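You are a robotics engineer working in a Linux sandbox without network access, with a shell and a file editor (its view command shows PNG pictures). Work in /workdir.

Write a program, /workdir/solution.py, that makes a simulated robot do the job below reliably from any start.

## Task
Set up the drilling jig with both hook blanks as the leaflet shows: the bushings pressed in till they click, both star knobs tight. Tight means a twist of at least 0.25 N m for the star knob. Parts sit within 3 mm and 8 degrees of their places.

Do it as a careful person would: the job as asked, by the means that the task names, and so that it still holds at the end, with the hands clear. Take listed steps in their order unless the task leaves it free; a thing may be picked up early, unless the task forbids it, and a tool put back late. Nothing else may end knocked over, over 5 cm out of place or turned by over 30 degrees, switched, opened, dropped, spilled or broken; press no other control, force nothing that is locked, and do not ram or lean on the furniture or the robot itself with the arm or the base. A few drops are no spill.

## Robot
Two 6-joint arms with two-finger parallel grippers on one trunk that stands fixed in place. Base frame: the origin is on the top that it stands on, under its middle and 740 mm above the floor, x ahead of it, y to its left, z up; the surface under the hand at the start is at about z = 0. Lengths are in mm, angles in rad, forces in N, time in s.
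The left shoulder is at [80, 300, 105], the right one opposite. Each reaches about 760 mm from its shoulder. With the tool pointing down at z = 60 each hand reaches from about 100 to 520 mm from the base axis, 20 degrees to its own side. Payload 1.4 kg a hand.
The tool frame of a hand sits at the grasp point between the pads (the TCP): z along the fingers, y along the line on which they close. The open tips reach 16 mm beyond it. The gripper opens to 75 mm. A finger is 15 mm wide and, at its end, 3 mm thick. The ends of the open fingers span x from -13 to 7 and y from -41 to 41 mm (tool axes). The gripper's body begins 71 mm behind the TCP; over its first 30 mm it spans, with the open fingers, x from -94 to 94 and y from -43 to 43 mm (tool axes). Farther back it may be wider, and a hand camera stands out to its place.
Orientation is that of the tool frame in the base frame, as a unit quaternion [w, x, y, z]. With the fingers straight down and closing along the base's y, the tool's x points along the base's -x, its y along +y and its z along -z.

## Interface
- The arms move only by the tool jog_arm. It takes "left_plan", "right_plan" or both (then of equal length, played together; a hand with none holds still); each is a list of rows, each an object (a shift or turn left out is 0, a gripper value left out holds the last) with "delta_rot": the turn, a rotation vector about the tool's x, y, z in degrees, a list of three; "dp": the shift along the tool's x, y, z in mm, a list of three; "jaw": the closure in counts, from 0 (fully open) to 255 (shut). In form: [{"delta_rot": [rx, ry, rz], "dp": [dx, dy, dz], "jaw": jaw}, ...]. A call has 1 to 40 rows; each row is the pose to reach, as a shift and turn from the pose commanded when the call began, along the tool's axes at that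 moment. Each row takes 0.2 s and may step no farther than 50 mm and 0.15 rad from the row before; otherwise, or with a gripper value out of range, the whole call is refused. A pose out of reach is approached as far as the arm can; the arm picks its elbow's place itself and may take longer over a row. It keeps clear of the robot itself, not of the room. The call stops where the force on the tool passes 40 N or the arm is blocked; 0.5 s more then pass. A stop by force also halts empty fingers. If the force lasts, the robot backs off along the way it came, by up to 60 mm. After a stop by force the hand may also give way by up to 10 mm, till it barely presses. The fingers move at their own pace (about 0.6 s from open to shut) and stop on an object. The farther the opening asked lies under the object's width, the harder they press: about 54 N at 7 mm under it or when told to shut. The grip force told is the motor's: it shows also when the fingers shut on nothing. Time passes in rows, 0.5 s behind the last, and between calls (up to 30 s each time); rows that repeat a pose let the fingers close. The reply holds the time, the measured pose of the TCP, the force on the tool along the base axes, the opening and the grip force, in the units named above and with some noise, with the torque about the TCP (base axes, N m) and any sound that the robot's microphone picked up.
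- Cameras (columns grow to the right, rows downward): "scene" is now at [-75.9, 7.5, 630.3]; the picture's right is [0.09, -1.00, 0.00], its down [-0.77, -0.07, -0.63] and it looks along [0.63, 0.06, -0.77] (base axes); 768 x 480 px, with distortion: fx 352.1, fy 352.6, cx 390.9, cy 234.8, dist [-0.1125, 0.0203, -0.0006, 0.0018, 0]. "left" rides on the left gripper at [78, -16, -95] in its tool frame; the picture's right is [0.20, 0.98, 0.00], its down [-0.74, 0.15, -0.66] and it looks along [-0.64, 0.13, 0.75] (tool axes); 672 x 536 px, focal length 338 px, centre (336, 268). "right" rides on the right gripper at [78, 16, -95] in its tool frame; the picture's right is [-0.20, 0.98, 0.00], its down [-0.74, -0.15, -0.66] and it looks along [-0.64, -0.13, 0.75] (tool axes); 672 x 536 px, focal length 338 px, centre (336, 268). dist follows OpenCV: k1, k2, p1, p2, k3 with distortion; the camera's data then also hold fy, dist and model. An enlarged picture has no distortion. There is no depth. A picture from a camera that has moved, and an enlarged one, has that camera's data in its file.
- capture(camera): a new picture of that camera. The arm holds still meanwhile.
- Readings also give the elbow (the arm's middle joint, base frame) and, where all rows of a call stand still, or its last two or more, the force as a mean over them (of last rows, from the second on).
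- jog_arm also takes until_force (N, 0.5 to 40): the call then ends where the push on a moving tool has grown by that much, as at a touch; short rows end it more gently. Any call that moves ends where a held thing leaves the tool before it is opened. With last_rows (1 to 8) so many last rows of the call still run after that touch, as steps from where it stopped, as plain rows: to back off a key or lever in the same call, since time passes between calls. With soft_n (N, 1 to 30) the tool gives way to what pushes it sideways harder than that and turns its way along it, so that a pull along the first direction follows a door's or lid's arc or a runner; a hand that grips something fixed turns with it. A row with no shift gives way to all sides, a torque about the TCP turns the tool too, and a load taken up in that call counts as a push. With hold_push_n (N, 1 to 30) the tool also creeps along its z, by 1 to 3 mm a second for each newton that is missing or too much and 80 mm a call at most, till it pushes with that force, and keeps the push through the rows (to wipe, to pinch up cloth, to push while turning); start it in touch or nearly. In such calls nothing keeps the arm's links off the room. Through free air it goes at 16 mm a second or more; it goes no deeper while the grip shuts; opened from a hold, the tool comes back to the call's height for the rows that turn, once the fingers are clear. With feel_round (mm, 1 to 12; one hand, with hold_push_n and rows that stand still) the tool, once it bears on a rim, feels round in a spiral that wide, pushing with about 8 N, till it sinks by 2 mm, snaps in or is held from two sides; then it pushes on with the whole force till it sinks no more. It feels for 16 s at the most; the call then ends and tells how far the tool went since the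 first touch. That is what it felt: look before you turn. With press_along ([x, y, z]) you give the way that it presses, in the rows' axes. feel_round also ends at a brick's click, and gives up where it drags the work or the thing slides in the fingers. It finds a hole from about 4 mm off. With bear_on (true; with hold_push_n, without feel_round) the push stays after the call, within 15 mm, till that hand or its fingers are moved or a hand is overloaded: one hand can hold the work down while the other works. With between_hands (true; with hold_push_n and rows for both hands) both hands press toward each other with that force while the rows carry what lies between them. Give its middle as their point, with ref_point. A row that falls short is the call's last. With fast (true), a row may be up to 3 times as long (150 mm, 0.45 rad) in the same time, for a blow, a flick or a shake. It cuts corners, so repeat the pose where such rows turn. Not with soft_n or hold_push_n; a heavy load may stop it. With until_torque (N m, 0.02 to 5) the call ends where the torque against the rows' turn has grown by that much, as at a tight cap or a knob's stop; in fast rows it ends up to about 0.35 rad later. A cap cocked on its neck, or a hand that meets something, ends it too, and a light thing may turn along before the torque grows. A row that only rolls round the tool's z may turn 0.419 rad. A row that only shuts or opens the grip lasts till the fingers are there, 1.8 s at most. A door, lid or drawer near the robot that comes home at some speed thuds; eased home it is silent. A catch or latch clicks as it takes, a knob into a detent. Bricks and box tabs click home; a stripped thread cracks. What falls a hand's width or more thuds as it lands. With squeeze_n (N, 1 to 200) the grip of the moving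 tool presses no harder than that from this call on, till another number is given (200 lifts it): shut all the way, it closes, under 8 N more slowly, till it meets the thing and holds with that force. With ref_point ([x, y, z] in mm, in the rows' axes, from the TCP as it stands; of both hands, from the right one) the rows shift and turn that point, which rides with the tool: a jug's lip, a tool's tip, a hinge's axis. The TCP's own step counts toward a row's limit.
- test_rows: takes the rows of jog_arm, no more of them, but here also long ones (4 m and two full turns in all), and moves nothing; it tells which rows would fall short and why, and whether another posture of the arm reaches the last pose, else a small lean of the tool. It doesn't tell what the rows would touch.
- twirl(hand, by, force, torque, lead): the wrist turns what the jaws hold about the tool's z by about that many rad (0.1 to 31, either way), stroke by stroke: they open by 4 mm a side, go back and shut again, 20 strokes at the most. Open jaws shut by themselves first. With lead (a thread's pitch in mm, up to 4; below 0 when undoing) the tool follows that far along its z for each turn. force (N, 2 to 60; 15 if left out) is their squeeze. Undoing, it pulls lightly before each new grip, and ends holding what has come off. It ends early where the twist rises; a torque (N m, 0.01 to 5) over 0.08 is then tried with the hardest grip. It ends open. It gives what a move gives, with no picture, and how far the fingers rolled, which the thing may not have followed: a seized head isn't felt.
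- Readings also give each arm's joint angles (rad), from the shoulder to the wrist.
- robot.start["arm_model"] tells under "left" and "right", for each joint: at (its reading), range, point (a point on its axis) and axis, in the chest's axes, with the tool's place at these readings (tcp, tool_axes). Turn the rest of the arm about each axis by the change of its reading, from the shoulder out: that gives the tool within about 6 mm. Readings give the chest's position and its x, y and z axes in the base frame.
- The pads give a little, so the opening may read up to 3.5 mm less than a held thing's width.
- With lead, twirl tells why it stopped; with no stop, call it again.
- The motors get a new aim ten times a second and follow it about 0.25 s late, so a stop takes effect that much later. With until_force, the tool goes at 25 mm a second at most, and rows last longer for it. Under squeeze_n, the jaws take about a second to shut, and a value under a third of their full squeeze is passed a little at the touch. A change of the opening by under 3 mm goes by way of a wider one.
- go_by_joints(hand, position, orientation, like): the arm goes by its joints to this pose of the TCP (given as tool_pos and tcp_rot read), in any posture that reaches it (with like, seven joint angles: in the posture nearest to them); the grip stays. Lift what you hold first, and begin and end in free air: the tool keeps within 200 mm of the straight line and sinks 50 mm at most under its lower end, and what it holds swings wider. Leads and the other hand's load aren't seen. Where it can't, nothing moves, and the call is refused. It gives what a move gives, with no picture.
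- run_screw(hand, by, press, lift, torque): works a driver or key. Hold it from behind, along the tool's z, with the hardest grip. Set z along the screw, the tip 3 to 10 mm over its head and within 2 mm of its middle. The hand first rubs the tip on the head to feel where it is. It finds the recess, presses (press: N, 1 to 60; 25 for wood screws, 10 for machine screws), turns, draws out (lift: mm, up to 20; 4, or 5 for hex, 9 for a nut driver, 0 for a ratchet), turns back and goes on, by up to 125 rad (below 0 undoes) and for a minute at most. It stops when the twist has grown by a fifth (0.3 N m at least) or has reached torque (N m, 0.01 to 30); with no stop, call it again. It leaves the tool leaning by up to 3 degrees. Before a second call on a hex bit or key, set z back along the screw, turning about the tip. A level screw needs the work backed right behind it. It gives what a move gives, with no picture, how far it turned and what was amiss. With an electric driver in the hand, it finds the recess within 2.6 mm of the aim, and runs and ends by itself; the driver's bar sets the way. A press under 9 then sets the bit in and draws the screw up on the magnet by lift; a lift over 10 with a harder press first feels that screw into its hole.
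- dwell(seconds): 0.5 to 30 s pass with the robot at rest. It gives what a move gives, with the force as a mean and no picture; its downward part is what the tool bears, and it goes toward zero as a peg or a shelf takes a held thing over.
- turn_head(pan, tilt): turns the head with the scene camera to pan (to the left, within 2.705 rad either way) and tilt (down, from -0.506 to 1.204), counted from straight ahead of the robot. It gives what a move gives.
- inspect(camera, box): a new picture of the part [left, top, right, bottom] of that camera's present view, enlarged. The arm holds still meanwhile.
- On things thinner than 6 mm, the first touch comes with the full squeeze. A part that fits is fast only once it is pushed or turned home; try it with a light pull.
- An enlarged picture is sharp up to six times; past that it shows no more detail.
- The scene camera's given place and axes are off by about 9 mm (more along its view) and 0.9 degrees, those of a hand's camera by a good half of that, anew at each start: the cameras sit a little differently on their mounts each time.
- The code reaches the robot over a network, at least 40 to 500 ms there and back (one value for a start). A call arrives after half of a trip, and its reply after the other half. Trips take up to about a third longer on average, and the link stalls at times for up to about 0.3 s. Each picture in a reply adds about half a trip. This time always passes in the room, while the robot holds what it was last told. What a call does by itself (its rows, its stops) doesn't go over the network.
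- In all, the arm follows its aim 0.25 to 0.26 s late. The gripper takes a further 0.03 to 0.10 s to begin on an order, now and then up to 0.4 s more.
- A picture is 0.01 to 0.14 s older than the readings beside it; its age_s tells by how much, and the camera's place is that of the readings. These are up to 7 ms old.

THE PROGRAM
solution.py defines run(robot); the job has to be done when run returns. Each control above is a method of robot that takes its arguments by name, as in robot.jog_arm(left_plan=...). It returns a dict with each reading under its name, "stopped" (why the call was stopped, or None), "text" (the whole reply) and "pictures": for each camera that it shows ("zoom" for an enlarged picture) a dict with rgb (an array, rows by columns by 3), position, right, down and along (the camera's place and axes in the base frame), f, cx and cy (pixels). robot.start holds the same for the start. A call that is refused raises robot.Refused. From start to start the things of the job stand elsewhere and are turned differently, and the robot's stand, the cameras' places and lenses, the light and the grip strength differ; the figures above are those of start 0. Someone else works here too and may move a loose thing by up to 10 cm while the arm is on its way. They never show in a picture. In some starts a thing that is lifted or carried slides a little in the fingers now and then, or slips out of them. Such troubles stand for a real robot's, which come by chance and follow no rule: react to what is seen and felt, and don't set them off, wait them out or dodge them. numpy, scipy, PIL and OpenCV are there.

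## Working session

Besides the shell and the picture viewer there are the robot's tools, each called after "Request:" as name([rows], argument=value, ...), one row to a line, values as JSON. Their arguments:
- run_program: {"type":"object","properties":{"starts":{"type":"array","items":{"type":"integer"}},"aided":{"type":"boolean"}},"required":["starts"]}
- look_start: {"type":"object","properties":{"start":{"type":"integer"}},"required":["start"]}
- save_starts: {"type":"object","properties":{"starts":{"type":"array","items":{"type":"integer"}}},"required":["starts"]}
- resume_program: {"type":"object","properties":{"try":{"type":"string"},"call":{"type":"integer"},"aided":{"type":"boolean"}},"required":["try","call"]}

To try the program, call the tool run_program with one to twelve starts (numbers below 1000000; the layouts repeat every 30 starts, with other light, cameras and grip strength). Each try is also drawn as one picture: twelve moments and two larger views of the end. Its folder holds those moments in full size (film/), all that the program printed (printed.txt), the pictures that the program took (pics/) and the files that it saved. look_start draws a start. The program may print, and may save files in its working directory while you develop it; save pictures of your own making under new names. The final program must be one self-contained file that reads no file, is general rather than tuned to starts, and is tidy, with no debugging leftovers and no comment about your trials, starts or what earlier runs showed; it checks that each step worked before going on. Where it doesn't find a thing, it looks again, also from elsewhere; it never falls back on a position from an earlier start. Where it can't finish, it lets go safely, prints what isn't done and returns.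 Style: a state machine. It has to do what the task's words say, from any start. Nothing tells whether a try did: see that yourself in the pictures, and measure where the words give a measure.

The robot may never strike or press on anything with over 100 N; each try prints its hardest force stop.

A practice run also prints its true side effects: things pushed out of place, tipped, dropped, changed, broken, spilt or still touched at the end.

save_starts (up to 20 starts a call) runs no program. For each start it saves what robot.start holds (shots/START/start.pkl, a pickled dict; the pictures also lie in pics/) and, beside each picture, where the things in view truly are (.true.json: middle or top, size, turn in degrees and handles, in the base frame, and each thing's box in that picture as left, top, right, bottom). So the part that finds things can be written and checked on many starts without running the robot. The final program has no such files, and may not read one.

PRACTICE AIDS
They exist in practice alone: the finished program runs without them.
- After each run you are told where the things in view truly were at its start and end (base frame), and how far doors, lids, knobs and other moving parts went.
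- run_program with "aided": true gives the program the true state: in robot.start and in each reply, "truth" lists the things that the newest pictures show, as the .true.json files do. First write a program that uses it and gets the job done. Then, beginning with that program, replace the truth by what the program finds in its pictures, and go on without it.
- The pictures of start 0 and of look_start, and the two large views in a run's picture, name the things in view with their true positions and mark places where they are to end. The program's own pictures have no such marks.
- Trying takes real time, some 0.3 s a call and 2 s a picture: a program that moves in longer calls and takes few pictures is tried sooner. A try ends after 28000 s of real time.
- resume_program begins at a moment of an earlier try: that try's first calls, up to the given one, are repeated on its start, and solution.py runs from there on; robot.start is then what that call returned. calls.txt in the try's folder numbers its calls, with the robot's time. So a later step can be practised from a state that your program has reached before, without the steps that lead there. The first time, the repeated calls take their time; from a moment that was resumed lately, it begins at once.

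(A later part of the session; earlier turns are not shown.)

View /tmp/m.png

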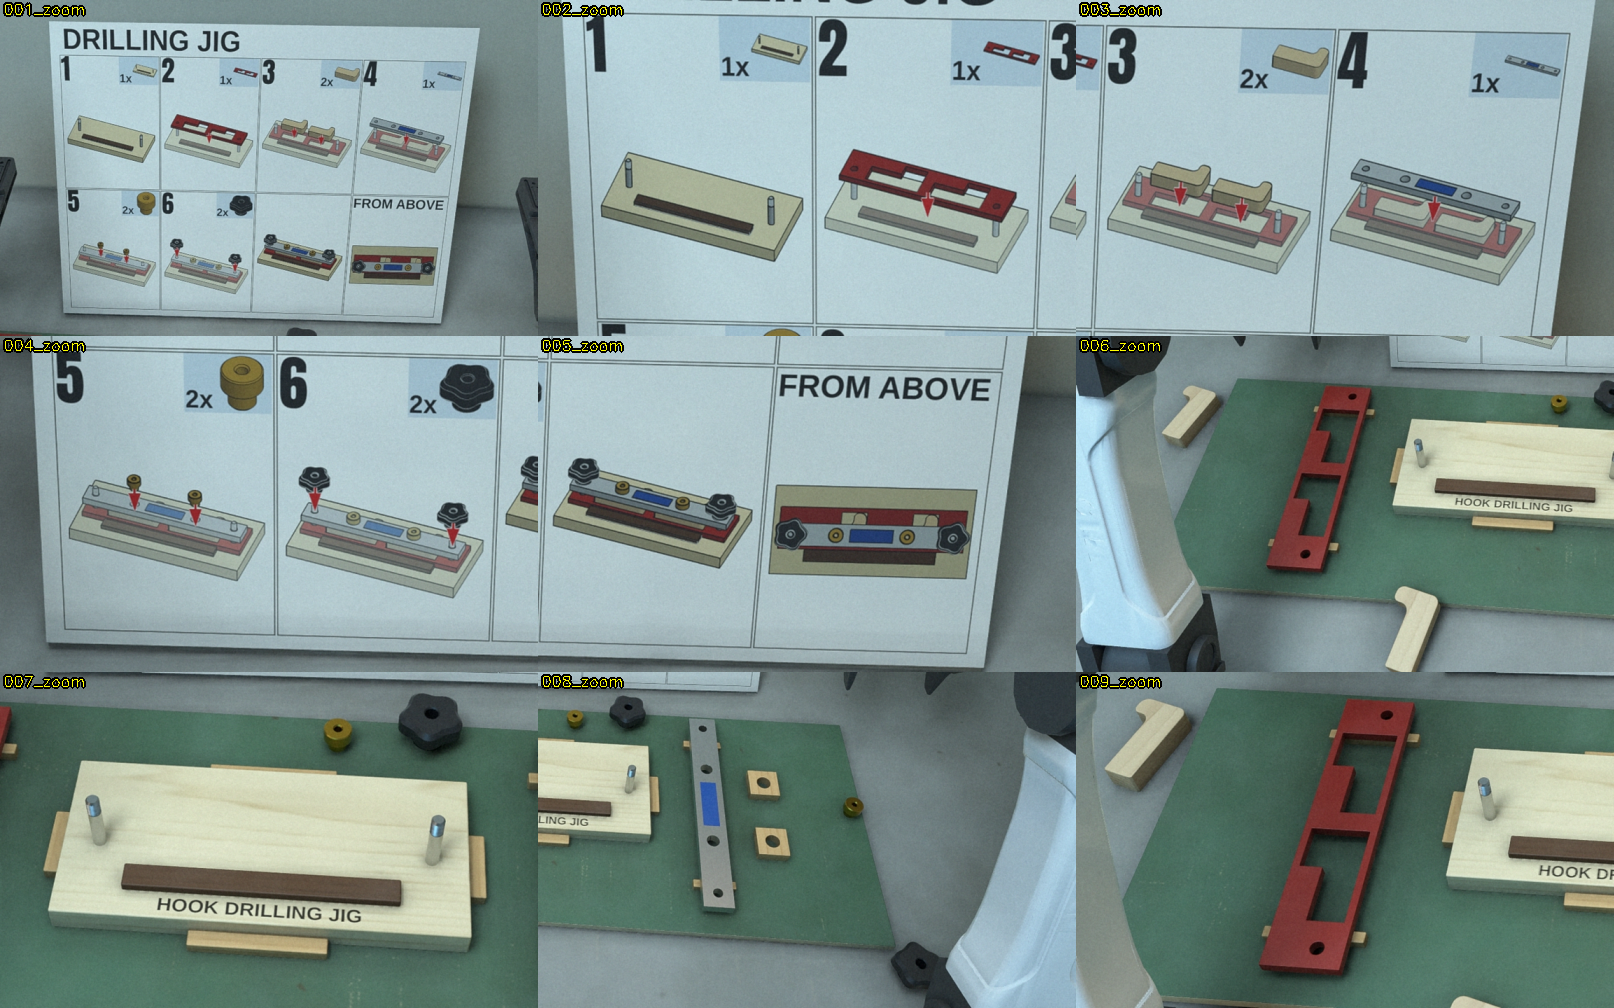

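View /tmp/m2.png

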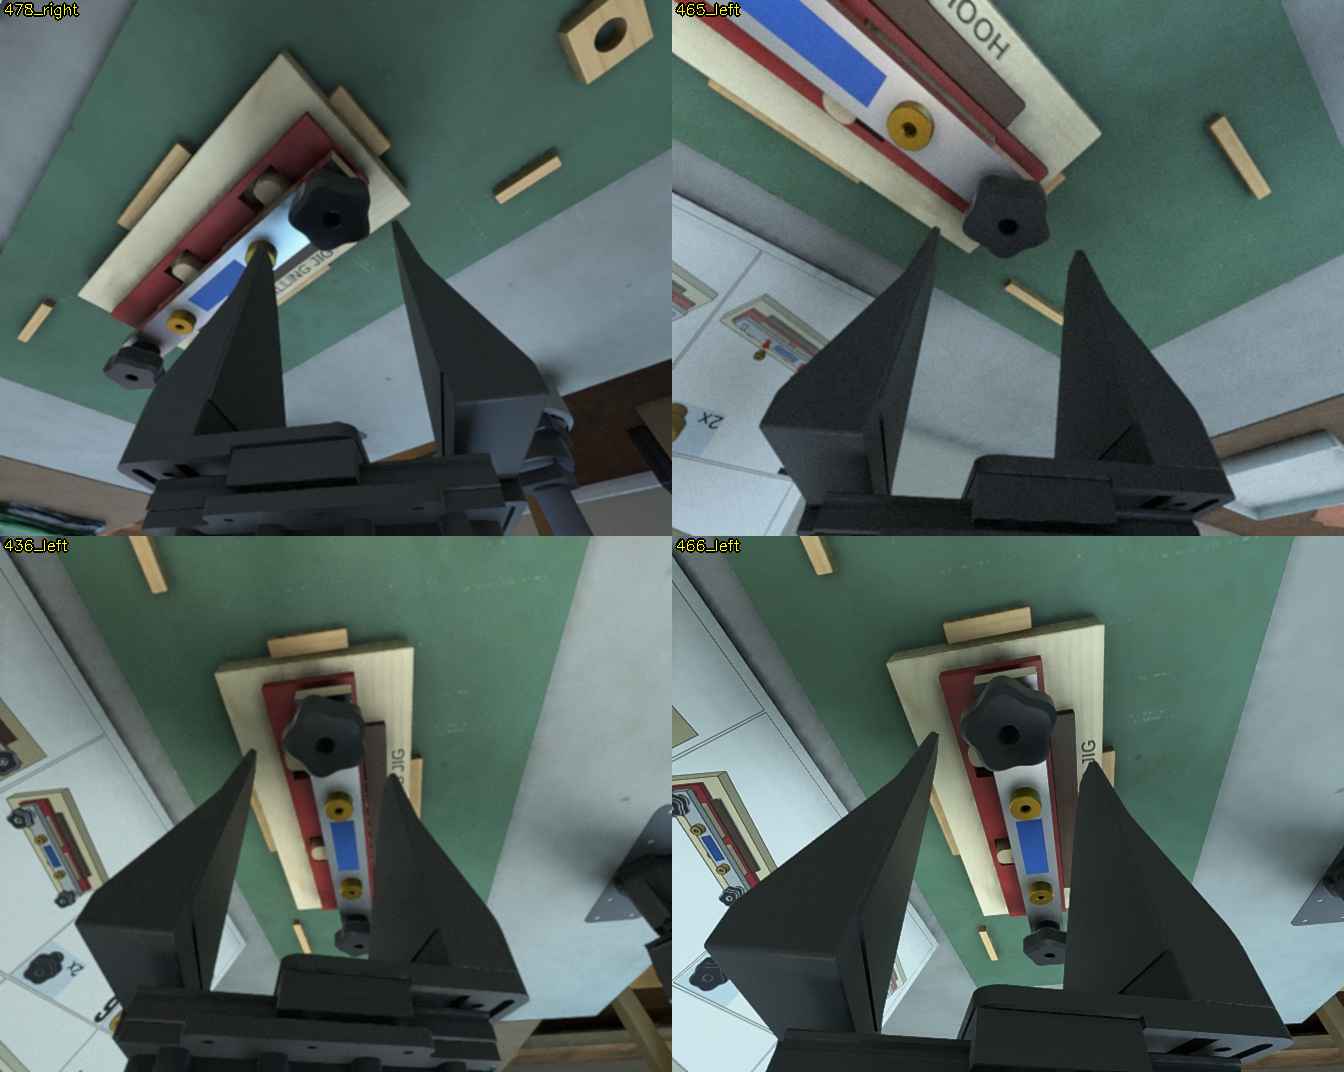

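```bash
cd /workdir && cat src/f_arm.py
```

```text
# ---------------------------------------------------------------------------
# The arms: their kinematics, the errors of their readings, and their moves
# ---------------------------------------------------------------------------

LOWER = np.array([-2.583, -1.536, 0.5, -1.536, 0.035, -2.059])
UPPER = np.array([3.019, 2.059, 3.054, 1.536, 3.107, 2.059])
PARKED = np.array([0, -0.45, 1.2, 0, 90 * DEG, 0])
UPPER_ARM, FOREARM, FOREARM_RISE, KNUCKLE = 264.0, 245.0, 60.0, 74.0
WRIST_TO_TOOL = shift(-44, 0, -166.3) @ turn(Y, 180 * DEG)
FOREARM_POINTS = lattice((100, -40, -10), (285, 40, 95), 60)
KNUCKLE_POINTS = np.vstack([lattice((-40, -40, -105), (40, 40, 0), 55), lattice((72, -28, -104), (105, 28, -44), 33)])
# The robot keeps at least these spheres of the hand (centre, radius) off these upright axes (x, y, top).
HAND_SPHERES = np.array([(-35, 0, -56, 129), (91, -17, -86, 68)], float)
NEAR_TRUNK = 55.0       # within so much more, it may hold the hand back too
TRUNK_AXES = np.array([(60, 300, 75), (60, -300, 75), (0, 0, 50)], float)
ROW_SHIFT, ROW_TURN = 44.0, 0.132

# Margins (sideways, below) for the fingertips, the fingers and all that is bulkier.
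TIGHT = ((2, 0.8), (4, 2.5), (8, 5))
EASY = ((6, 0.8), (10, 9), (20, 14))
WIDE = ((14, 14), (14, 14), (20, 16))


def links(side, q):
    """The frames of the upper arm, forearm, knuckle and tool, from the arm's pedestal."""
    q = np.moveaxis(q, -1, 0)
    shoulder = turn(Z, -side * q[0]) @ shift(20) @ turn(Y, q[1])
    elbow = shoulder @ shift(z=UPPER_ARM) @ turn(Y, q[2] - 90 * DEG)
    knuckle = elbow @ shift(FOREARM, 0, FOREARM_RISE) @ turn(Y, q[3] - 90 * DEG)
    wrist = knuckle @ shift(z=-KNUCKLE) @ turn(X, side * (q[4] - 90 * DEG)) @ turn(Z, side * q[5])
    return shoulder, elbow, knuckle, wrist @ WRIST_TO_TOOL


def joints_for(side, tool):
    """The inverse of links; a pose that is too far gives an elbow beyond its limit."""
    wrist = tool @ inv(WRIST_TO_TOOL)
    x, y, z = np.moveaxis(wrist[..., :3, 3], -1, 0)
    swing = np.arctan2(y, x)
    M = turn(Z, -swing) @ wrist
    pitch, spin = np.arctan2(M[..., 0, 2], M[..., 2, 2]), np.arctan2(M[..., 1, 0], M[..., 1, 1])
    roll = -np.arcsin(np.clip(M[..., 1, 2], -1, 1))
    out, up = np.hypot(x, y) - 20 + KNUCKLE * np.sin(pitch), z + KNUCKLE * np.cos(pitch)
    fore = math.hypot(FOREARM, FOREARM_RISE)
    bend = np.arccos(np.clip((out ** 2 + up ** 2 - UPPER_ARM ** 2 - fore ** 2) / (2 * UPPER_ARM * fore), -1, 1))
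    lift = np.arctan2(out, up) - np.arctan2(fore * np.sin(bend), UPPER_ARM + fore * np.cos(bend))
    elbow = bend + math.atan2(FOREARM_RISE, FOREARM)
    return np.stack([-side * swing, lift, elbow, pitch + math.pi - lift - elbow, 90 * DEG + side * roll, side * spin], -1)


def withdrawn(tool, rise):
    """The tool raised between its own pads, so that they slide past what they flank."""
    way = UP - tool[:3, 1] * tool[2, 1]
    return pose(way * rise / way[2]) @ tool


def as_rows(steps):
    return [{'dp': T[:3, 3].tolist(), 'delta_rot': (rot_vector(T) / DEG).tolist()} for T in steps]


class Link:
    """Calls the robot and keeps its latest readings."""

    def __init__(self, robot):
        self.robot, self.readings = robot, dict(robot.start)
        self.clicks = self.pops = 0

    def call(self, control, **arguments):
        try:
            reply = getattr(self.robot, control)(**arguments)
        except self.robot.Refused as refusal:
            raise Trouble(f'{control} was refused: {refusal}') from refusal
        self.readings.update(reply)
        heard = str(reply.get('heard'))
        self.clicks += 'snap' in heard or 'click' in heard
        self.pops += 'pop' in heard
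        return reply

    def capture(self, camera):
        return self.call('capture', camera=camera)['pictures'][camera]

    def enlarge(self, camera, box):
        return self.call('inspect', camera=camera, box=[int(edge) for edge in box])['pictures']['zoom']


class Kinematics:
    """Where an arm's tool truly is, learnt from what its camera sees.

    The errors are a shift and a tilt of the pedestal and an offset of each joint.
    """

    DOUBT = np.r_[15, 15, 12, np.array([1.2, 1.2, 1.2, 0.5, 0.5, 2.8, 2.8, 2.8]) * DEG]
    SCATTER = np.repeat([0.7, 0.2 * DEG], 3)

    def __init__(self, side, site):
        self.side, self.site = side, site
        self.errors, self.covariance = np.zeros(11), np.diag(self.DOUBT ** 2)
        self.sightings = []

    def frames(self, q, errors=None):
        errors = self.errors if errors is None else errors
        return [self._pedestal(errors) @ T for T in links(self.side, q + errors[5:])]

    def joints(self, tool):
        return joints_for(self.side, inv(self._pedestal(self.errors)) @ tool) - self.errors[5:]

    def doubt(self, q):
        """The standard error of the tool's pose, in mm and degrees."""
        rates = self._rates(q[None], self.frames(q[None])[-1])[1][0]
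        return np.sqrt(np.diag(rates @ self.covariance @ rates.T) + 2 * self.SCATTER ** 2) / np.repeat([1, DEG], 3)

    def learn(self, q, tool, information):
        weight = information @ inv(np.eye(6) + np.diag(self.SCATTER ** 2) @ information)
        self.sightings = [s for s in self.sightings if np.abs(s[0] - q).max() > 0.08] + [(q, tool, weight)]
        joints, tools, weights = map(np.array, zip(*self.sightings))
        for attempt in range(5):
            misses, rates = self._rates(joints, tools)
            outlying = np.einsum('ni,nij,nj->n', misses, weights, misses) / 20 if attempt > 1 else np.zeros(len(joints))
            trusted = weights / (1 + outlying)[:, None, None]
            self.covariance = inv(np.einsum('nia,nij,njb->ab', rates, trusted, rates) + np.diag(self.DOUBT ** -2))
            slope = np.einsum('nia,nij,nj->a', rates, trusted, misses) + self.errors / self.DOUBT ** 2
            self.errors = self.errors - self.covariance @ slope

    def _pedestal(self, errors):
        return self.site @ pose(errors[:3], rot_matrix((*errors[3:5], 0)))

    def _rates(self, joints, tools):
        def misses(errors):
            T = self.frames(joints, errors)[-1]
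            return np.hstack([T[:, :3, 3] - tools[:, :3, 3], rot_vector(T @ inv(tools))])

        now = misses(self.errors)
        return now, np.stack([(misses(self.errors + 1e-5 * step) - now) / 1e-5 for step in np.eye(11)], -1)


class Arm:
    def __init__(self, link, name, side):
        self.link, self.name, self.side = link, name, side
        self.stand = shift(60, 300 * side, 105)
        self.model = Kinematics(side, self.stand)
        right, along = np.array([0.2028 * side, 0.9792, 0]), np.array([-0.643, 0.1332 * side, 0.7542])
        axes = Rotation.from_matrix(np.stack([right, np.cross(along, right), along], 1)).as_matrix()
        self.mount = pose((78, -16 * side, -95), axes)
        self.trim = np.eye(4)       # what the latest picture adds to the model, near where it was taken
        self.held, self.hold = None, None
        self.mishaps = []           # poses of the tool at which something went wrong
        self.barred = []            # poses, as they are read, that the robot has found too near its trunk

    # State

    @property
    def reading(self):
        rotation = Rotation.from_quat(np.roll(self.link.readings[f'{self.name}_tcp_rot'], -1)).as_matrix()
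        return inv(self.stand) @ pose(self.link.readings[f'{self.name}_tool_pos'], rotation)

    @property
    def joints(self):
        return joints_for(self.side, self.reading)

    @property
    def tool(self):
        return self.model.frames(self.joints)[-1] @ self.trim

    @property
    def width(self):
        return self.link.readings[f'{self.name}_gripper_width']

    @property
    def parked(self):
        return np.abs(self.joints - PARKED).max() < 0.1

    @property
    def twist(self):
        return abs(self.link.readings[f'{self.name}_torque'][Z])

    def solve(self, tool):
        return self.model.joints(tool @ inv(self.trim))

    def slack(self, q):
        """How far the tightest joint is from its limit, both as it is read and as it truly stands."""
        offsets = self.model.errors[5:]
        return np.minimum(q + np.minimum(offsets, 0) - LOWER, UPPER - q - np.maximum(offsets, 0)).min(-1)

    def sighted(self, tool, information):
        self.model.learn(self.joints, tool, information)
        self.trim = inv(self.model.frames(self.joints)[-1]) @ tool

    def hand_bodies(self):
        fingers = {f'finger {s}': (FINGERS[s, s == self.side], self.tool @ shift(y=s * self.width / 2)) for s in BOTH}
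        return {**fingers, 'finger root': (PALM, self.tool)}

    def limb_bodies(self, count=len(LIMBS)):
        return {f'{self.name} limb {k}': body for k, body in enumerate(zip(LIMBS[:count], self.model.frames(self.joints)))}

    def room(self, terrain, q, opening, margins, load=None):
        """By how much the arm clears the terrain and the robot's own body in each of these postures."""
        _, elbow, knuckle, tool = self.model.frames(q)
        tool = tool @ self.trim
        groups = [*zip([tool] * 3, hand_points(self.side, opening), margins),
                  (elbow, FOREARM_POINTS, margins[2]), (knuckle, KNUCKLE_POINTS, margins[2])]
        if load is not None:
            groups.append((tool, load, margins[0]))
        rooms = [terrain.room(apply(T, points), *margin) for T, points, margin in groups]
        return np.min([*rooms, self.body_room(q) - 2 * margins[0][0]], 0)

    def body_room(self, q):
        """How far the hand is from where the robot would hold it back from its trunk."""
        tool = links(self.side, q)[-1]
        centres = apply(self.stand @ tool, HAND_SPHERES[:, :3] * (1, self.side, 1))[..., None, :]
        aside, over = norm(centres[..., :2] - TRUNK_AXES[:, :2], axis=-1), np.maximum(centres[..., Z] - TRUNK_AXES[:, Z], 0)
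        room = (np.hypot(aside, over) - HAND_SPHERES[:, 3:]).min((-1, -2))
        for barred in self.barred:
            distance, angle = gap(tool, barred)
            room = np.where((distance < 10) & (angle < 0.1), np.minimum(room, 0), room)
        return room

    def is_allowed(self, *postures):
        """Whether the hand may take these postures; the robot is asked about the one nearest to its trunk.

        The other arm must be parked.
        """
        postures = np.array(postures)
        rooms = self.body_room(postures)
        if 0 < rooms.min() < NEAR_TRUNK:
            tool = links(self.side, postures[rooms.argmin()])[-1]
            inward = min(apply(inv(self.stand), TRUNK_AXES) - tool[:3, 3], key=norm)
            tool = pose(4 * inward / norm(inward)) @ tool
            reply = self.link.call('test_rows', **{f'{self.name}_plan': as_rows([inv(self.reading) @ tool])})
            if 'no clear posture' in reply['text']:
                self.barred.append(tool)
                return False
        return rooms.min() > 0

    # Moves

    def jog(self, postures, jaw=None, may_touch=False, **guards):
        """Run through the postures, one row each. Tells whether the call was stopped."""
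        origin, targets = self.reading, links(self.side, np.reshape(postures, (-1, 6)))[-1]
        while len(targets):
            steps = inv(origin) @ targets[:40]
            count = np.argmax(np.r_[gap(steps, np.eye(4))[1] > 2.9, True])
            rows = as_rows(steps[:count])
            if jaw is not None:
                rows[0]['jaw'] = round(255 * (1 - jaw / FULL_OPENING))
            reply = self.link.call('jog_arm', **{f'{self.name}_plan': rows}, **guards)
            if self.held:
                self.held.pose = self.tool @ self.hold
            if "robot's body" in reply['text']:
                self.barred.append(self.reading)
            origin, targets = targets[count - 1], targets[count:]
            stop = reply['stopped'] or 'out of reach' in reply['text'] and 'it fell short'
            # An arm that has arrived may still be told as blocked, if its joints are read far off.
            if stop and not ('blocked' in stop and not len(targets) and gap(self.reading, origin)[0] < 6):
                if not may_touch:
                    raise Trouble(f'the {self.name} arm was stopped: {stop}')
                return True
        return False

    def glide(self, *goals, pace=30.0, **options):
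        """Move the tool in straight lines, by at most so many mm a row."""
        tools = [self.tool]
        for goal in goals:
            distance, angle = gap(tools[-1], goal)
            tools.extend(between(tools[-1], goal, max(1, math.ceil(max(distance / pace, angle / 0.1)))))
        postures = self.solve(np.array(tools[1:]))
        if self.slack(postures).min() < min(0.012, self.slack(self.joints) - 0.005):
            raise NoWay(f'the {self.name} arm cannot reach there')
        return self.jog(postures, **options)

    def rise(self, height, **options):
        """Raise the tool between its own pads, leaning it no more than the joints' limits ask."""
        goal = withdrawn(self.tool, height)
        leans = sorted(lattice((-0.4, -0.4, -0.08), (0.4, 0.4, 0.08), 0.04), key=norm)
        goals = (about(goal[:3, 3], lean) @ goal for lean in leans)
        self.glide(next((T for T in goals if self.slack(self.solve(T)) > 0.03), goal), **options)

    def settle(self, goal, within=0.4):
        """Make up for what friction has kept the arm short of its goal."""
        distance, angle = gap(self.tool, goal)
        if distance > within or angle > within * DEG:
            self.glide(goal, may_touch=True)

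    def press(self, force, postures):
        """Bear straight down while running through the postures."""
        self.jog(postures, may_touch=True, hold_push_n=force, press_along=(-self.tool[2, :3]).tolist())

    def spiral(self, centre, radius, rounds, swing=0.0):
        """Postures that circle in to a pose, swinging to and fro about the upright if asked.

        They leave each joint in the middle of its friction and backlash.
        """
        radii = np.linspace(radius, 0.5, 6 * rounds)
        offsets = radii[:, None] * np.tile(ring(circle(1, count=6), 0), (rounds, 1))
        swings = swing * radii / radius * np.sin(np.arange(len(radii)) * 90 * DEG)
        tools = [about(centre[:3, 3], UP * angle, offset) @ centre for angle, offset in zip(swings, offsets)]
        return self.solve(np.array([*tools, centre]))

    def set_jaw(self, opening, **options):
        self.jog([self.joints], jaw=opening, **options)

    def above(self, tool, rise):
        for q in self.postures_above(tool, rise):
            if self.is_allowed(q):
                return q
        raise NoWay(f'the {self.name} arm cannot reach there')

    def postures_above(self, tool, rise):
        """Reachable postures that much higher than the pose, the least changed first."""
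        inward = (self.model.site[:3, 3] - tool[:3, 3]) * (1, 1, 0)
        inward /= norm(inward)
        changes = sorted(((lean, pull) for lean in (0, 8, 16, 24, 34, 46, -12, -24) for pull in (0, 30, 80, -40)),
                         key=lambda change: abs(change[0]) / 10 + abs(change[1]) / 20)
        q = self.solve(np.array([about(tool[:3, 3], np.cross(UP, inward) * lean * DEG, inward * pull + UP * rise) @ tool
                                 for lean, pull in changes]))
        return q[(self.slack(q) > 0.06) & (self.body_room(q) > 4)]

    def travel(self, goal, terrain, jaw=None):
        """Go to a posture, over whatever lies on the way."""
        opening = max(self.width, jaw or 0)
        load = apply(self.hold, self.held.kind.bulk) if self.held else None

        def room(a, b, margins):
            return self.room(terrain, np.linspace(a, b, 2 + int(np.abs(a - b).max() / 0.015)), opening, margins, load)

        def ways_up(q):
            tool, ways = self.model.frames(q)[-1] @ self.trim, [q]
            floor = min(room(q, q, TIGHT)[0], 0) - 0.5
            for height in (110, 135, 165, 200, 250, 300):
                if height > tool[2, 3] + 10:
                    ways += [via for via in self.postures_above(tool, height - tool[2, 3])[:6] if room(q, via, TIGHT).min() > floor][:2]
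            return ways

        start = self.joints
        ends = ways_up(goal)
        routes = [(start, up, *corner, down, goal) for up in ways_up(start) for down in ends
                  for corner in ([], [np.r_[down[0], up[1:]]], [np.r_[up[0], down[1:]]])]
        for route in sorted(routes, key=lambda way: np.sum(np.abs(np.diff(way, axis=0)).max(1) ** 0.9)):
            legs = list(zip(route[1:-2], route[2:-1]))
            if all(room(a, b, WIDE).min() > 0 for a, b in legs) and all(self.is_allowed(*np.linspace(*leg, 30)) for leg in legs):
                return self.follow(route[1:], jaw=jaw)
        raise NoWay(f'the {self.name} arm finds no clear way')

    def follow(self, route, **options):
        """Move the joints evenly from each posture of the route to the next."""
        postures = [self.joints]
        for q in route:
            tools = links(self.side, np.linspace(postures[-1], q, 21))[-1]
            distance, angle = gap(tools[:-1], tools[1:])
            count = math.ceil(20 * max(distance.max() / ROW_SHIFT, angle.max() / ROW_TURN) - 0.01)
            postures.extend(np.linspace(postures[-1], q, count + 1)[1:])
        if np.abs(route[-1] - postures[0]).max() > 0.3:
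            self.trim = np.eye(4)
        self.jog(postures[1:] or postures, **options)
```

```bash
cd /workdir && cat src/h_find.py src/i_sight.py
```

```text
# ---------------------------------------------------------------------------
# Finding things whose place is not yet known
# ---------------------------------------------------------------------------

LARGE_SURFACES = [MATERIALS.index(name) for name in ('table', 'board', 'base')]
SCREENS = [MATERIALS.index(name) for name in ('unknown', 'robot', 'finger')]


def find_board(view):
    """The rough pose of the board, from the green patches that fit within its size."""
    redness = cv2.blur(tones(view.rgb)[..., 1], (3, 3))
    green = cv2.morphologyEx((redness < np.median(redness) - 0.11).astype(np.uint8), cv2.MORPH_OPEN, np.ones((3, 3)))
    outlines = cv2.findContours(green, cv2.RETR_EXTERNAL, cv2.CHAIN_APPROX_SIMPLE)[0]
    points = np.zeros((0, 2), np.float32)
    for outline in sorted(outlines, key=cv2.contourArea, reverse=True)[:6]:
        more = np.vstack([points, view.on_plane(outline[:, 0], BOARD_TOP)[:, :2]]).astype(np.float32)
        if np.all(np.sort(cv2.minAreaRect(more)[1]) < np.add(BOARD_SIZE, 45)):
            points = more
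    if not len(points):
        raise Trouble('the build board is not in view')
    middle, _, angle = cv2.minAreaRect(points)
    return shift(*middle) @ turn(Z, ((angle + 45) % 90 - 45) * DEG)


def find_leaflet(view, bodies):
    """The pose of the leaflet, which stands somewhere behind the board."""
    guesses = [shift(167, y) for y in range(-160, 161, 40)]
    fits = [align([view], {**bodies, 'leaflet': (LEAFLET_OUTLINE, T)}, ['leaflet'], T[:3, 3], (8, 16, 0.1, 0.1, 0.1, 3))
            for T in guesses]
    fit, guess = max(zip(fits, guesses), key=lambda pair: pair[0].support)
    if fit.support < 0.6:
        raise Trouble('the leaflet is not in view')
    return fit.move @ guess


def evened_tones(view, material):
    """The tones of a view, less its colour cast and the slow changes of light across it."""
    tone = tones(view.rgb)
    v, u = np.nonzero(np.isin(material[::6, ::6], LARGE_SURFACES))
    if len(u) < 200:
        return tone
    excess = tone[6 * v, 6 * u] - COLOURS[material[6 * v, 6 * u], :3]
    tone, excess = tone - np.median(excess, 0), excess - np.median(excess, 0)

    def powers(u, v):
        u, v = np.broadcast_arrays(2 * u / view.width - 1, 2 * v / view.height - 1)
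        return np.stack([u * 0 + 1, u, v, u * u, u * v, v * v], -1).astype(np.float32)

    terms, light = powers(6 * u, 6 * v), np.zeros((6, 3))
    for _ in range(4):
        weight = 1 / (1 + np.sum(((excess - terms @ light) / (0.12, 0.05, 0.05)) ** 2, 1, keepdims=True)) ** 2
        light = np.linalg.solve(terms.T @ (weight * terms) + 10 * np.eye(6), terms.T @ (weight * excess))
    return tone - powers(np.arange(view.width), np.arange(view.height)[:, None]) @ light.astype(np.float32)


@dataclass
class Find:
    pose: np.ndarray
    score: float        # how sure it is that there is such a part
    merit: float        # how well this attitude explains the picture


class Finder:
    """Finds, by a colour of theirs, the loose parts of one kind that a view shows in front of the given bodies."""

    def __init__(self, view, kind, colour, bodies, grounds):
        self.view, self.kind, self.bodies, self.grounds = view, kind, bodies, grounds
        self.colour, self.marks = MATERIALS.index(colour), kind.marks[colour]
        drawing = Drawing(view, bodies)
        material = drawing.materials[drawing.face]
        tone = evened_tones(view, material)
        play = np.ones((2 * round(2 * view.f * np.median(drawing.nearness)) + 3,) * 2, np.uint8)
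        rivals = 0.3 * np.max([likeness(tone, MATERIALS.index(other.material)) for other in KINDS if other is not kind], 0)
        for number in np.setdiff1d(material, SCREENS):
            near = cv2.dilate((material == number).astype(np.uint8), play) > 0
            rivals[near] = np.maximum(rivals[near], likeness(tone[near], number))
        self.open = cv2.dilate(np.isin(material, SCREENS).astype(np.uint8), play) == 0
        # From -1 to 1 for each pixel: whether it suits the part rather than anything else that may be there.
        odds = (likeness(tone, self.colour) + 0.02) / (rivals + 0.02)
        self.clues = (np.clip(np.log(odds), -1, 1) * self.open).astype(np.float32)

    def finds(self, expected=None, within=math.inf):
        """All the parts in view, or within reach of an expected pose, the surest first."""
        blobs = cv2.morphologyEx((self.clues > 0.4).astype(np.uint8), cv2.MORPH_OPEN, np.ones((3, 3)))
        _, labels, stats, middles = cv2.connectedComponentsWithStats(blobs)
        finds, least_area = [], 0.12 * ConvexHull(np.vstack(self.marks)[:, :2]).volume
        for k in 1 + np.argsort(-stats[1:, cv2.CC_STAT_AREA])[:8]:
            place = self.ground(middles[k])
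            area = stats[k, cv2.CC_STAT_AREA] * (self.view.project(place)[1] / self.view.f) ** 2
            fresh = all(norm(find.pose[:3, 3] - place) > 0.8 * self.kind.radius for find in finds)
            if fresh and area > least_area and (expected is None or norm(place - expected[:3, 3]) < within):
                guesses = self.guesses(place, 2 if self.kind.long else 6) + ([] if expected is None else [expected])
                find = self.best([self.fitted(T @ spin, labels == k) for T in guesses for spin in self.kind.spins], expected)
                flips = (X, Y, Z) if self.kind.long else ()
                finds.append(self.best([find, *(self.fitted(find.pose @ turn(axis, math.pi), labels == k) for axis in flips)], expected))
        return sorted(finds, key=lambda find: -find.score)

    def best(self, finds, expected):
        def agrees(T):
            return expected is not None and gap(self.kind.nearest_twin(expected, T), T)[1] < 20 * DEG

        return max(finds, key=lambda find: find.merit * (1.1 if agrees(find.pose) and not self.kind.long else 1))

    def ground(self, uv):
        """The middle of a part that lies on the terrain behind a pixel."""
        levels = np.arange(70.0, -1, -1)
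        points = np.array([self.view.on_plane(uv, z + self.kind.size[Z] / 2) for z in levels])
        return points[np.argmax((levels <= self.grounds[0].height(points, -6) + 0.5) | (levels == 0))]

    def guesses(self, place, count):
        """The few unlike poses near a place whose silhouettes cover the most clues."""
        view, kind = self.view, self.kind
        middle, depth = view.project(place)
        reach = 1.25 * kind.radius * view.f / depth
        scale, half = min(30 / reach, 1.0), round(min(30, reach))
        warp = np.column_stack([np.eye(2) * scale, 2 * half - middle * scale])
        patch = cv2.warpAffine(cv2.blur(self.clues, (int(1 / scale) | 1,) * 2), warp, (4 * half, 4 * half))
        ranked = []
        for attitude, odds in kind.attitudes:
            T = shift(*view.on_plane(middle, place[Z] - kind.size[Z] / 2 - kind.lowest(attitude))) @ attitude
            silhouette = np.zeros((2 * half, 2 * half), np.float32)
            for mark in self.marks:
                uv = (view.project(apply(T, mark))[0] - middle) * scale + half
                cv2.fillConvexPoly(silhouette, cv2.convexHull((16 * uv).astype(np.int32)), 1, shift=4)
            _, covered, _, spot = cv2.minMaxLoc(cv2.matchTemplate(patch, silhouette, cv2.TM_CCORR))
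            T[:3, 3] = view.on_plane(middle + (np.array(spot) - half) / scale, T[2, 3])
            ranked.append((covered * odds, T))
        ranked = [T for _, T in sorted(ranked, key=lambda pair: -pair[0])]
        guesses = [T for side in BOTH for T in [T for T in ranked if side * T[2, 2] > 0.999][:1]]
        for T in ranked:
            if len(guesses) < count and all(gap(kind.nearest_twin(other, T), T)[1] > 35 * DEG for other in guesses):
                guesses.append(T)
        return guesses

    def fitted(self, T, blob):
        """The pose near T in which the part's edges meet the picture's, and how well it covers its blob."""
        kind = self.kind
        sigma = (7, 4, 4, 8, 4, 3) if kind.long else (2, 2, 2, 10, 10, 7)
        fit = align([self.view], {**self.bodies, 'part': (kind.shape, T)}, ['part'], T[:3, 3], sigma, T[:3, :3])
        T = fit.move @ T
        drawing = Drawing(self.view, {'part': (kind.shape, T)})
        drawn = (drawing.materials == self.colour)[drawing.face] & self.open
        agreement = np.sum(self.clues[drawn] + 1) / 2 / max(np.sum(drawn | blob), 1)
        whole = cv2.contourArea(cv2.convexHull(self.view.project(apply(T, np.vstack(self.marks)))[0].astype(np.float32)))
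        score = fit.support * agreement * min(2.5 * drawn.sum() / (whole + 1), 1)
        merit = math.sqrt(score) * self.resemblance(drawing, T, drawn | blob) * (1 if abs(T[2, 2]) > 0.98 else 0.93)
        return Find(self.rested(T), score, merit)

    def resemblance(self, drawing, T, region):
        """How well all edges of the drawn part, the inner ones too, correlate with the picture's in a region."""
        edges = Edges(drawing, {'part': (self.kind.shape, T)}, ['part'], 1)
        blur = max(0.45 * self.view.f / self.view.project(T[:3, 3])[1], 1.0)
        left, top, width, height = cv2.boundingRect(cv2.dilate(region.astype(np.uint8), np.ones((9, 9), np.uint8)))
        if not len(edges.uv) or not width:
            return 0.0
        box = np.s_[top:top + height, left:left + width]
        down, across = np.gradient(cv2.GaussianBlur(tones(self.view.rgb[box]), (0, 0), 0.4 * blur), axis=(0, 1))
        slope = (across + 1j * down) * blur
        seen = np.sum(slope ** 2, -1) / (np.sum(np.abs(slope) ** 2, -1) + 0.01)
        drawn = np.zeros(self.open.shape, complex)
        u, v = np.round(edges.uv).astype(int).T
        drawn[v, u] = (edges.normal @ (1, 1j)) ** 2
        inside = (cv2.dilate(region[box].astype(np.uint8), np.ones((5, 5), np.uint8)) & self.open[box])[..., None]
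        a, b = (cv2.GaussianBlur(np.dstack([field.real, field.imag]), (0, 0), k * blur) * inside for field, k in ((seen, 0.5), (drawn[box], 0.9)))
        return max(np.sum(a * b) / (norm(a) * norm(b) + 1e-9), 0.0)

    def rested(self, T):
        """Level a pose that is nearly level, and slide it along its line of sight till it rests on the nearer ground."""
        for axis in [Z] if self.kind.round else [Y, Z]:
            tilt = turn_onto(T[:3, axis], UP * np.sign(T[2, axis]))
            if norm(tilt) < (10 if self.kind.round else 5) * DEG and abs(T[Z, X]) * self.kind.radius < 4:
                T = about(T[:3, 3], tilt) @ T
        sight = T[:3, 3] - self.view.pose[:3, 3]
        moves = np.arange(-15, 15, 0.25)[:, None] * sight / sight[2]
        rooms = [ground.room(apply(T, self.kind.shape.points[::3]) + moves[:, None], -2, 0) for ground in self.grounds]
        return shift(*min(moves[np.abs(rooms).argmin(1)], key=norm)) @ T


# ---------------------------------------------------------------------------
# Looking
# ---------------------------------------------------------------------------

SCENE_SIZE = (768, 480)
FAINT, FAIR, SURE = 0.2, 0.42, 0.65     # scores of a find
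SEEN = 0.5      # the least support with which a fit counts
BACKLASH = (2.5, 2.5, 2, 0.55, 0.55, 0.55)    # the least doubt of a hand's pose, in mm and degrees


class Sight:
    """Takes pictures and keeps the world and the arms' models true to them."""

    def __init__(self, link, world, arms):
        self.link, self.world, self.arms = link, world, arms
        self.wide = {}      # the latest whole view of each camera
        self.phantoms = []  # places where a closer look showed no part

    def bodies(self, arm=None, without=None):
        """All that an arm's camera, or else the scene camera, may show."""
        robot = {name: body for each in self.arms for name, body in each.limb_bodies(2 if each is arm else 4).items()}
        if arm and arm.held:
            arm.held.pose = arm.tool @ arm.hold
        return {**self.world.bodies(without), **robot, **(arm.hand_bodies() if arm else {})}

    def closer(self, camera, point, radius):
        """An enlarged picture of what lies within the radius of a point."""
        view = self.wide[camera]
        middle, depth = view.project(point)
        size = np.array([view.width, view.height])
        half = size / 2 * np.clip(2 * radius * view.f / depth / view.height, 1 / 6, 1)
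        middle = np.clip(middle, half, size - half)
        return View(self.link.enlarge(camera, (*(middle - half), *(middle + half))), view.pose)

    # The scene camera; the arms must be parked

    def locate_board(self, pan, tilt):
        """Fix the scene camera, the robot and the leaflet in the frame of the board."""
        self.link.call('turn_head', pan=pan, tilt=tilt)
        picture = self.link.enlarge('scene', (0, 0, *SCENE_SIZE))
        axes = Rotation.from_matrix(np.stack([picture['right'], picture['down'], picture['along']], 1))
        given = pose(picture['position'], axes.as_matrix())
        view = self.wide['scene'] = View(picture, given)
        view.pose = inv(find_board(view)) @ given
        fit = align([view], World().bodies(), ['board', 'fittings', 'base'], (0, 0, 0), (10, 10, 10, 1, 1, 1.5), riders=['table'])
        if fit.support < SEEN:
            raise Trouble('the build board is not in view')
        view.pose = inv(fit.move) @ view.pose
        facing = turn(Z, heading(view.pose @ inv(given)))
        robot = pose((view.pose[:3, 3] - apply(facing, given[:3, 3])) * (1, 1, 0)) @ facing
        self.place_robot(robot)
        bodies, feet = self.bodies(), [f'{arm.name} foot' for arm in self.arms]
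        fit = align([view], bodies, feet, robot[:3, 3], (8, 8, 0.01, 0.01, 0.01, 0.8), riders=set(bodies) - set(World().things))
        if fit.support > SEEN:
            self.place_robot(fit.move @ robot)
        self.world.add('leaflet', LEAFLET, find_leaflet(view, self.bodies(without=self.world.things.get('leaflet'))))

    def place_robot(self, T):
        self.world.add('post', POST, T)
        for arm in self.arms:
            arm.model.site = T @ arm.stand
            self.world.add(f'{arm.name} pedestal', PEDESTAL, arm.model.site)
            self.world.add(f'{arm.name} foot', FOOT, arm.model.site)

    def survey(self):
        """Find the loose parts anew. A part that was seen before and is hidden now is kept."""
        world = self.world
        ahead = apply(world.things['post'].pose, (310, 0, 0))[X]
        views = [self.closer('scene', np.array([ahead, y, BOARD_TOP]), 215) for y in (320, 0, -320)]
        earlier = world.loose()
        for part in earlier:
            world.remove(part)
        for kind in KINDS:
            self.take_stock(views, kind)
        for part in earlier:
            if self.is_missing(part.kind, part.pose):
                world.add_part(part.kind, part.pose)

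    def take_stock(self, views, kind, arm=None):
        """Add the missing parts of a kind that the views show, after a closer look at any doubtful one."""
        def finds(view, colour, *near):
            return Finder(view, kind, colour, self.bodies(arm), self.world.grounds()).finds(*near)

        def trust(find):
            return find.score - 0.12 * sum(norm(find.pose[:3, 3] - place) < 25 for place in self.phantoms)

        for colour in kind.marks:
            found = [find for view in views if self.world.missing(kind) for find in finds(view, colour)]
            for find in sorted(found, key=trust, reverse=True):
                if trust(find) > FAINT and self.is_missing(kind, find.pose):
                    if find.score < SURE:
                        view = self.closer(arm.name if arm else 'scene', find.pose[:3, 3], kind.radius + 25)
                        find = max([find, *finds(view, colour, find.pose, kind.radius + 8)], key=trust)
                    if trust(find) > FAIR:
                        self.world.add_part(kind, find.pose)

    def is_missing(self, kind, T):
        """Whether a part at this pose is one that is needed and not known yet."""
        return self.world.missing(kind) and all(gap(part.pose, T)[0] > kind.size[Y] for part in self.world.loose(kind))

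    # The cameras on the hands

    def capture(self, arm):
        self.wide[arm.name] = View(self.link.capture(arm.name), arm.tool @ arm.mount)
        return self.wide[arm.name]

    def close_up(self, arm, thing, margin=12):
        self.wide[arm.name].pose = arm.tool @ arm.mount
        return self.closer(arm.name, thing.pose[:3, 3], thing.kind.radius + margin)

    def locate_fingers(self, arm):
        """Find out how the camera sits on its hand."""
        view, bodies = self.capture(arm), arm.hand_bodies()
        fit = align([view], bodies, ['finger 1', 'finger -1'], view.pose[:3, 3], (5, 5, 5, 0.3, 0.3, 0.3), riders=bodies)
        if fit.support < SEEN:
            raise Trouble(f'the {arm.name} camera does not show its fingers')
        arm.mount = inv(fit.move @ arm.tool) @ view.pose

    def register(self, arm, view, doubt):
        """The fit of the board and the jig in a view from the hand, if it can be trusted."""
        fit = align([view], self.bodies(arm), self.world.landmarks(), arm.tool[:3, 3], doubt,
                    riders=self.world.bodies(without=arm.held))
        return fit if fit.support > (0.62 if doubt[0] > 4 else SEEN) and fit.count > 80 else None

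    def look(self, arm):
        """A picture from the hand, with the hand located by the board and the jig in it."""
        view = self.capture(arm)
        fit = self.register(arm, view, np.clip(arm.model.doubt(arm.joints), BACKLASH, (12, 12, 10, 3.5, 3.5, 3.5)))
        if fit:
            arm.sighted(inv(fit.move) @ arm.tool, fit.information)
            view.pose = arm.tool @ arm.mount
        return view

    def locate(self, arm, part):
        """Find a loose part from the hand that hovers near it; it may have been moved."""
        def find(view, within):
            for colour in part.kind.marks:
                finder = Finder(view, part.kind, colour, self.bodies(arm, without=part), self.world.grounds(part))
                if (finds := finder.finds(part.pose, within)) and finds[0].score > 0.75 * FAIR:
                    part.pose = finds[0].pose
                    return True
            return False

        view = self.look(arm)
        seen = find(view, 140)
        cut_off = seen and not view.inside(view.project(apply(part.pose, part.kind.bulk))[0], 0).all()
        if not (part.kind.long or cut_off):
            view = self.close_up(arm, part, 20)
            seen = find(view, part.kind.radius + 8)
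        if not (seen or self.refit(arm, view, part, (2, 2, 2, 5, 5, 4), least=0.7)):
            self.forget(part)
            raise Trouble(f'the {part.kind.name} is not where it was seen')

    def forget(self, part):
        """Take back a find, and trust the next one at that place less."""
        if part in self.world.loose():
            self.phantoms.append(part.pose[:3, 3])
            self.world.remove(part)

    def refit(self, arm, view, thing, sigma, axes=np.eye(3), riders=(), spins=(np.eye(4),), least=SEEN):
        """Move a thing to where the view shows it, if it does; it may have made any of the spins."""
        bodies, names = self.bodies(arm), [rider.name for rider in riders]
        fit, spin = max(((align([view], {**bodies, thing.name: (thing.shape, thing.pose @ spin)}, [thing.name],
                                thing.pose[:3, 3], sigma, axes, names), spin) for spin in spins), key=lambda pair: pair[0].support)
        if fit.support > least:
            thing.pose = thing.pose @ spin
            for moved in (thing, *riders):
                moved.pose = fit.move @ moved.pose
            if thing is arm.held:
                arm.hold = inv(arm.tool) @ thing.pose
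        return fit.support > least

    def check_hold(self, arm):
        """Find out how the part lies in the fingers."""
        view = self.close_up(arm, arm.held)
        for _ in range(4):
            before = arm.hold
            if not any(self.refit(arm, view, arm.held, sigma, arm.tool[:3, :3])
                       for sigma in ((2, 0.6, 1.5, 2, 3, 1.5), (6, 1, 5, 4, 12, 3))):
                raise Trouble(f'the {arm.held.kind.name} is not seen in the fingers')
            if gap(before, arm.hold)[0] < 0.8:
                break

    def borne_pose(self, arm):
        """Where the held part is while it bears on something, so that the arm yields unseen by its readings."""
        view = self.capture(arm)
        fit = self.register(arm, view, BACKLASH)
        self.refit(arm, view, arm.held, (0.7, 0.3, 0.7, 1, 2, 0.5), arm.tool[:3, :3])
        return (inv(fit.move) if fit else np.eye(4)) @ arm.held.pose
```

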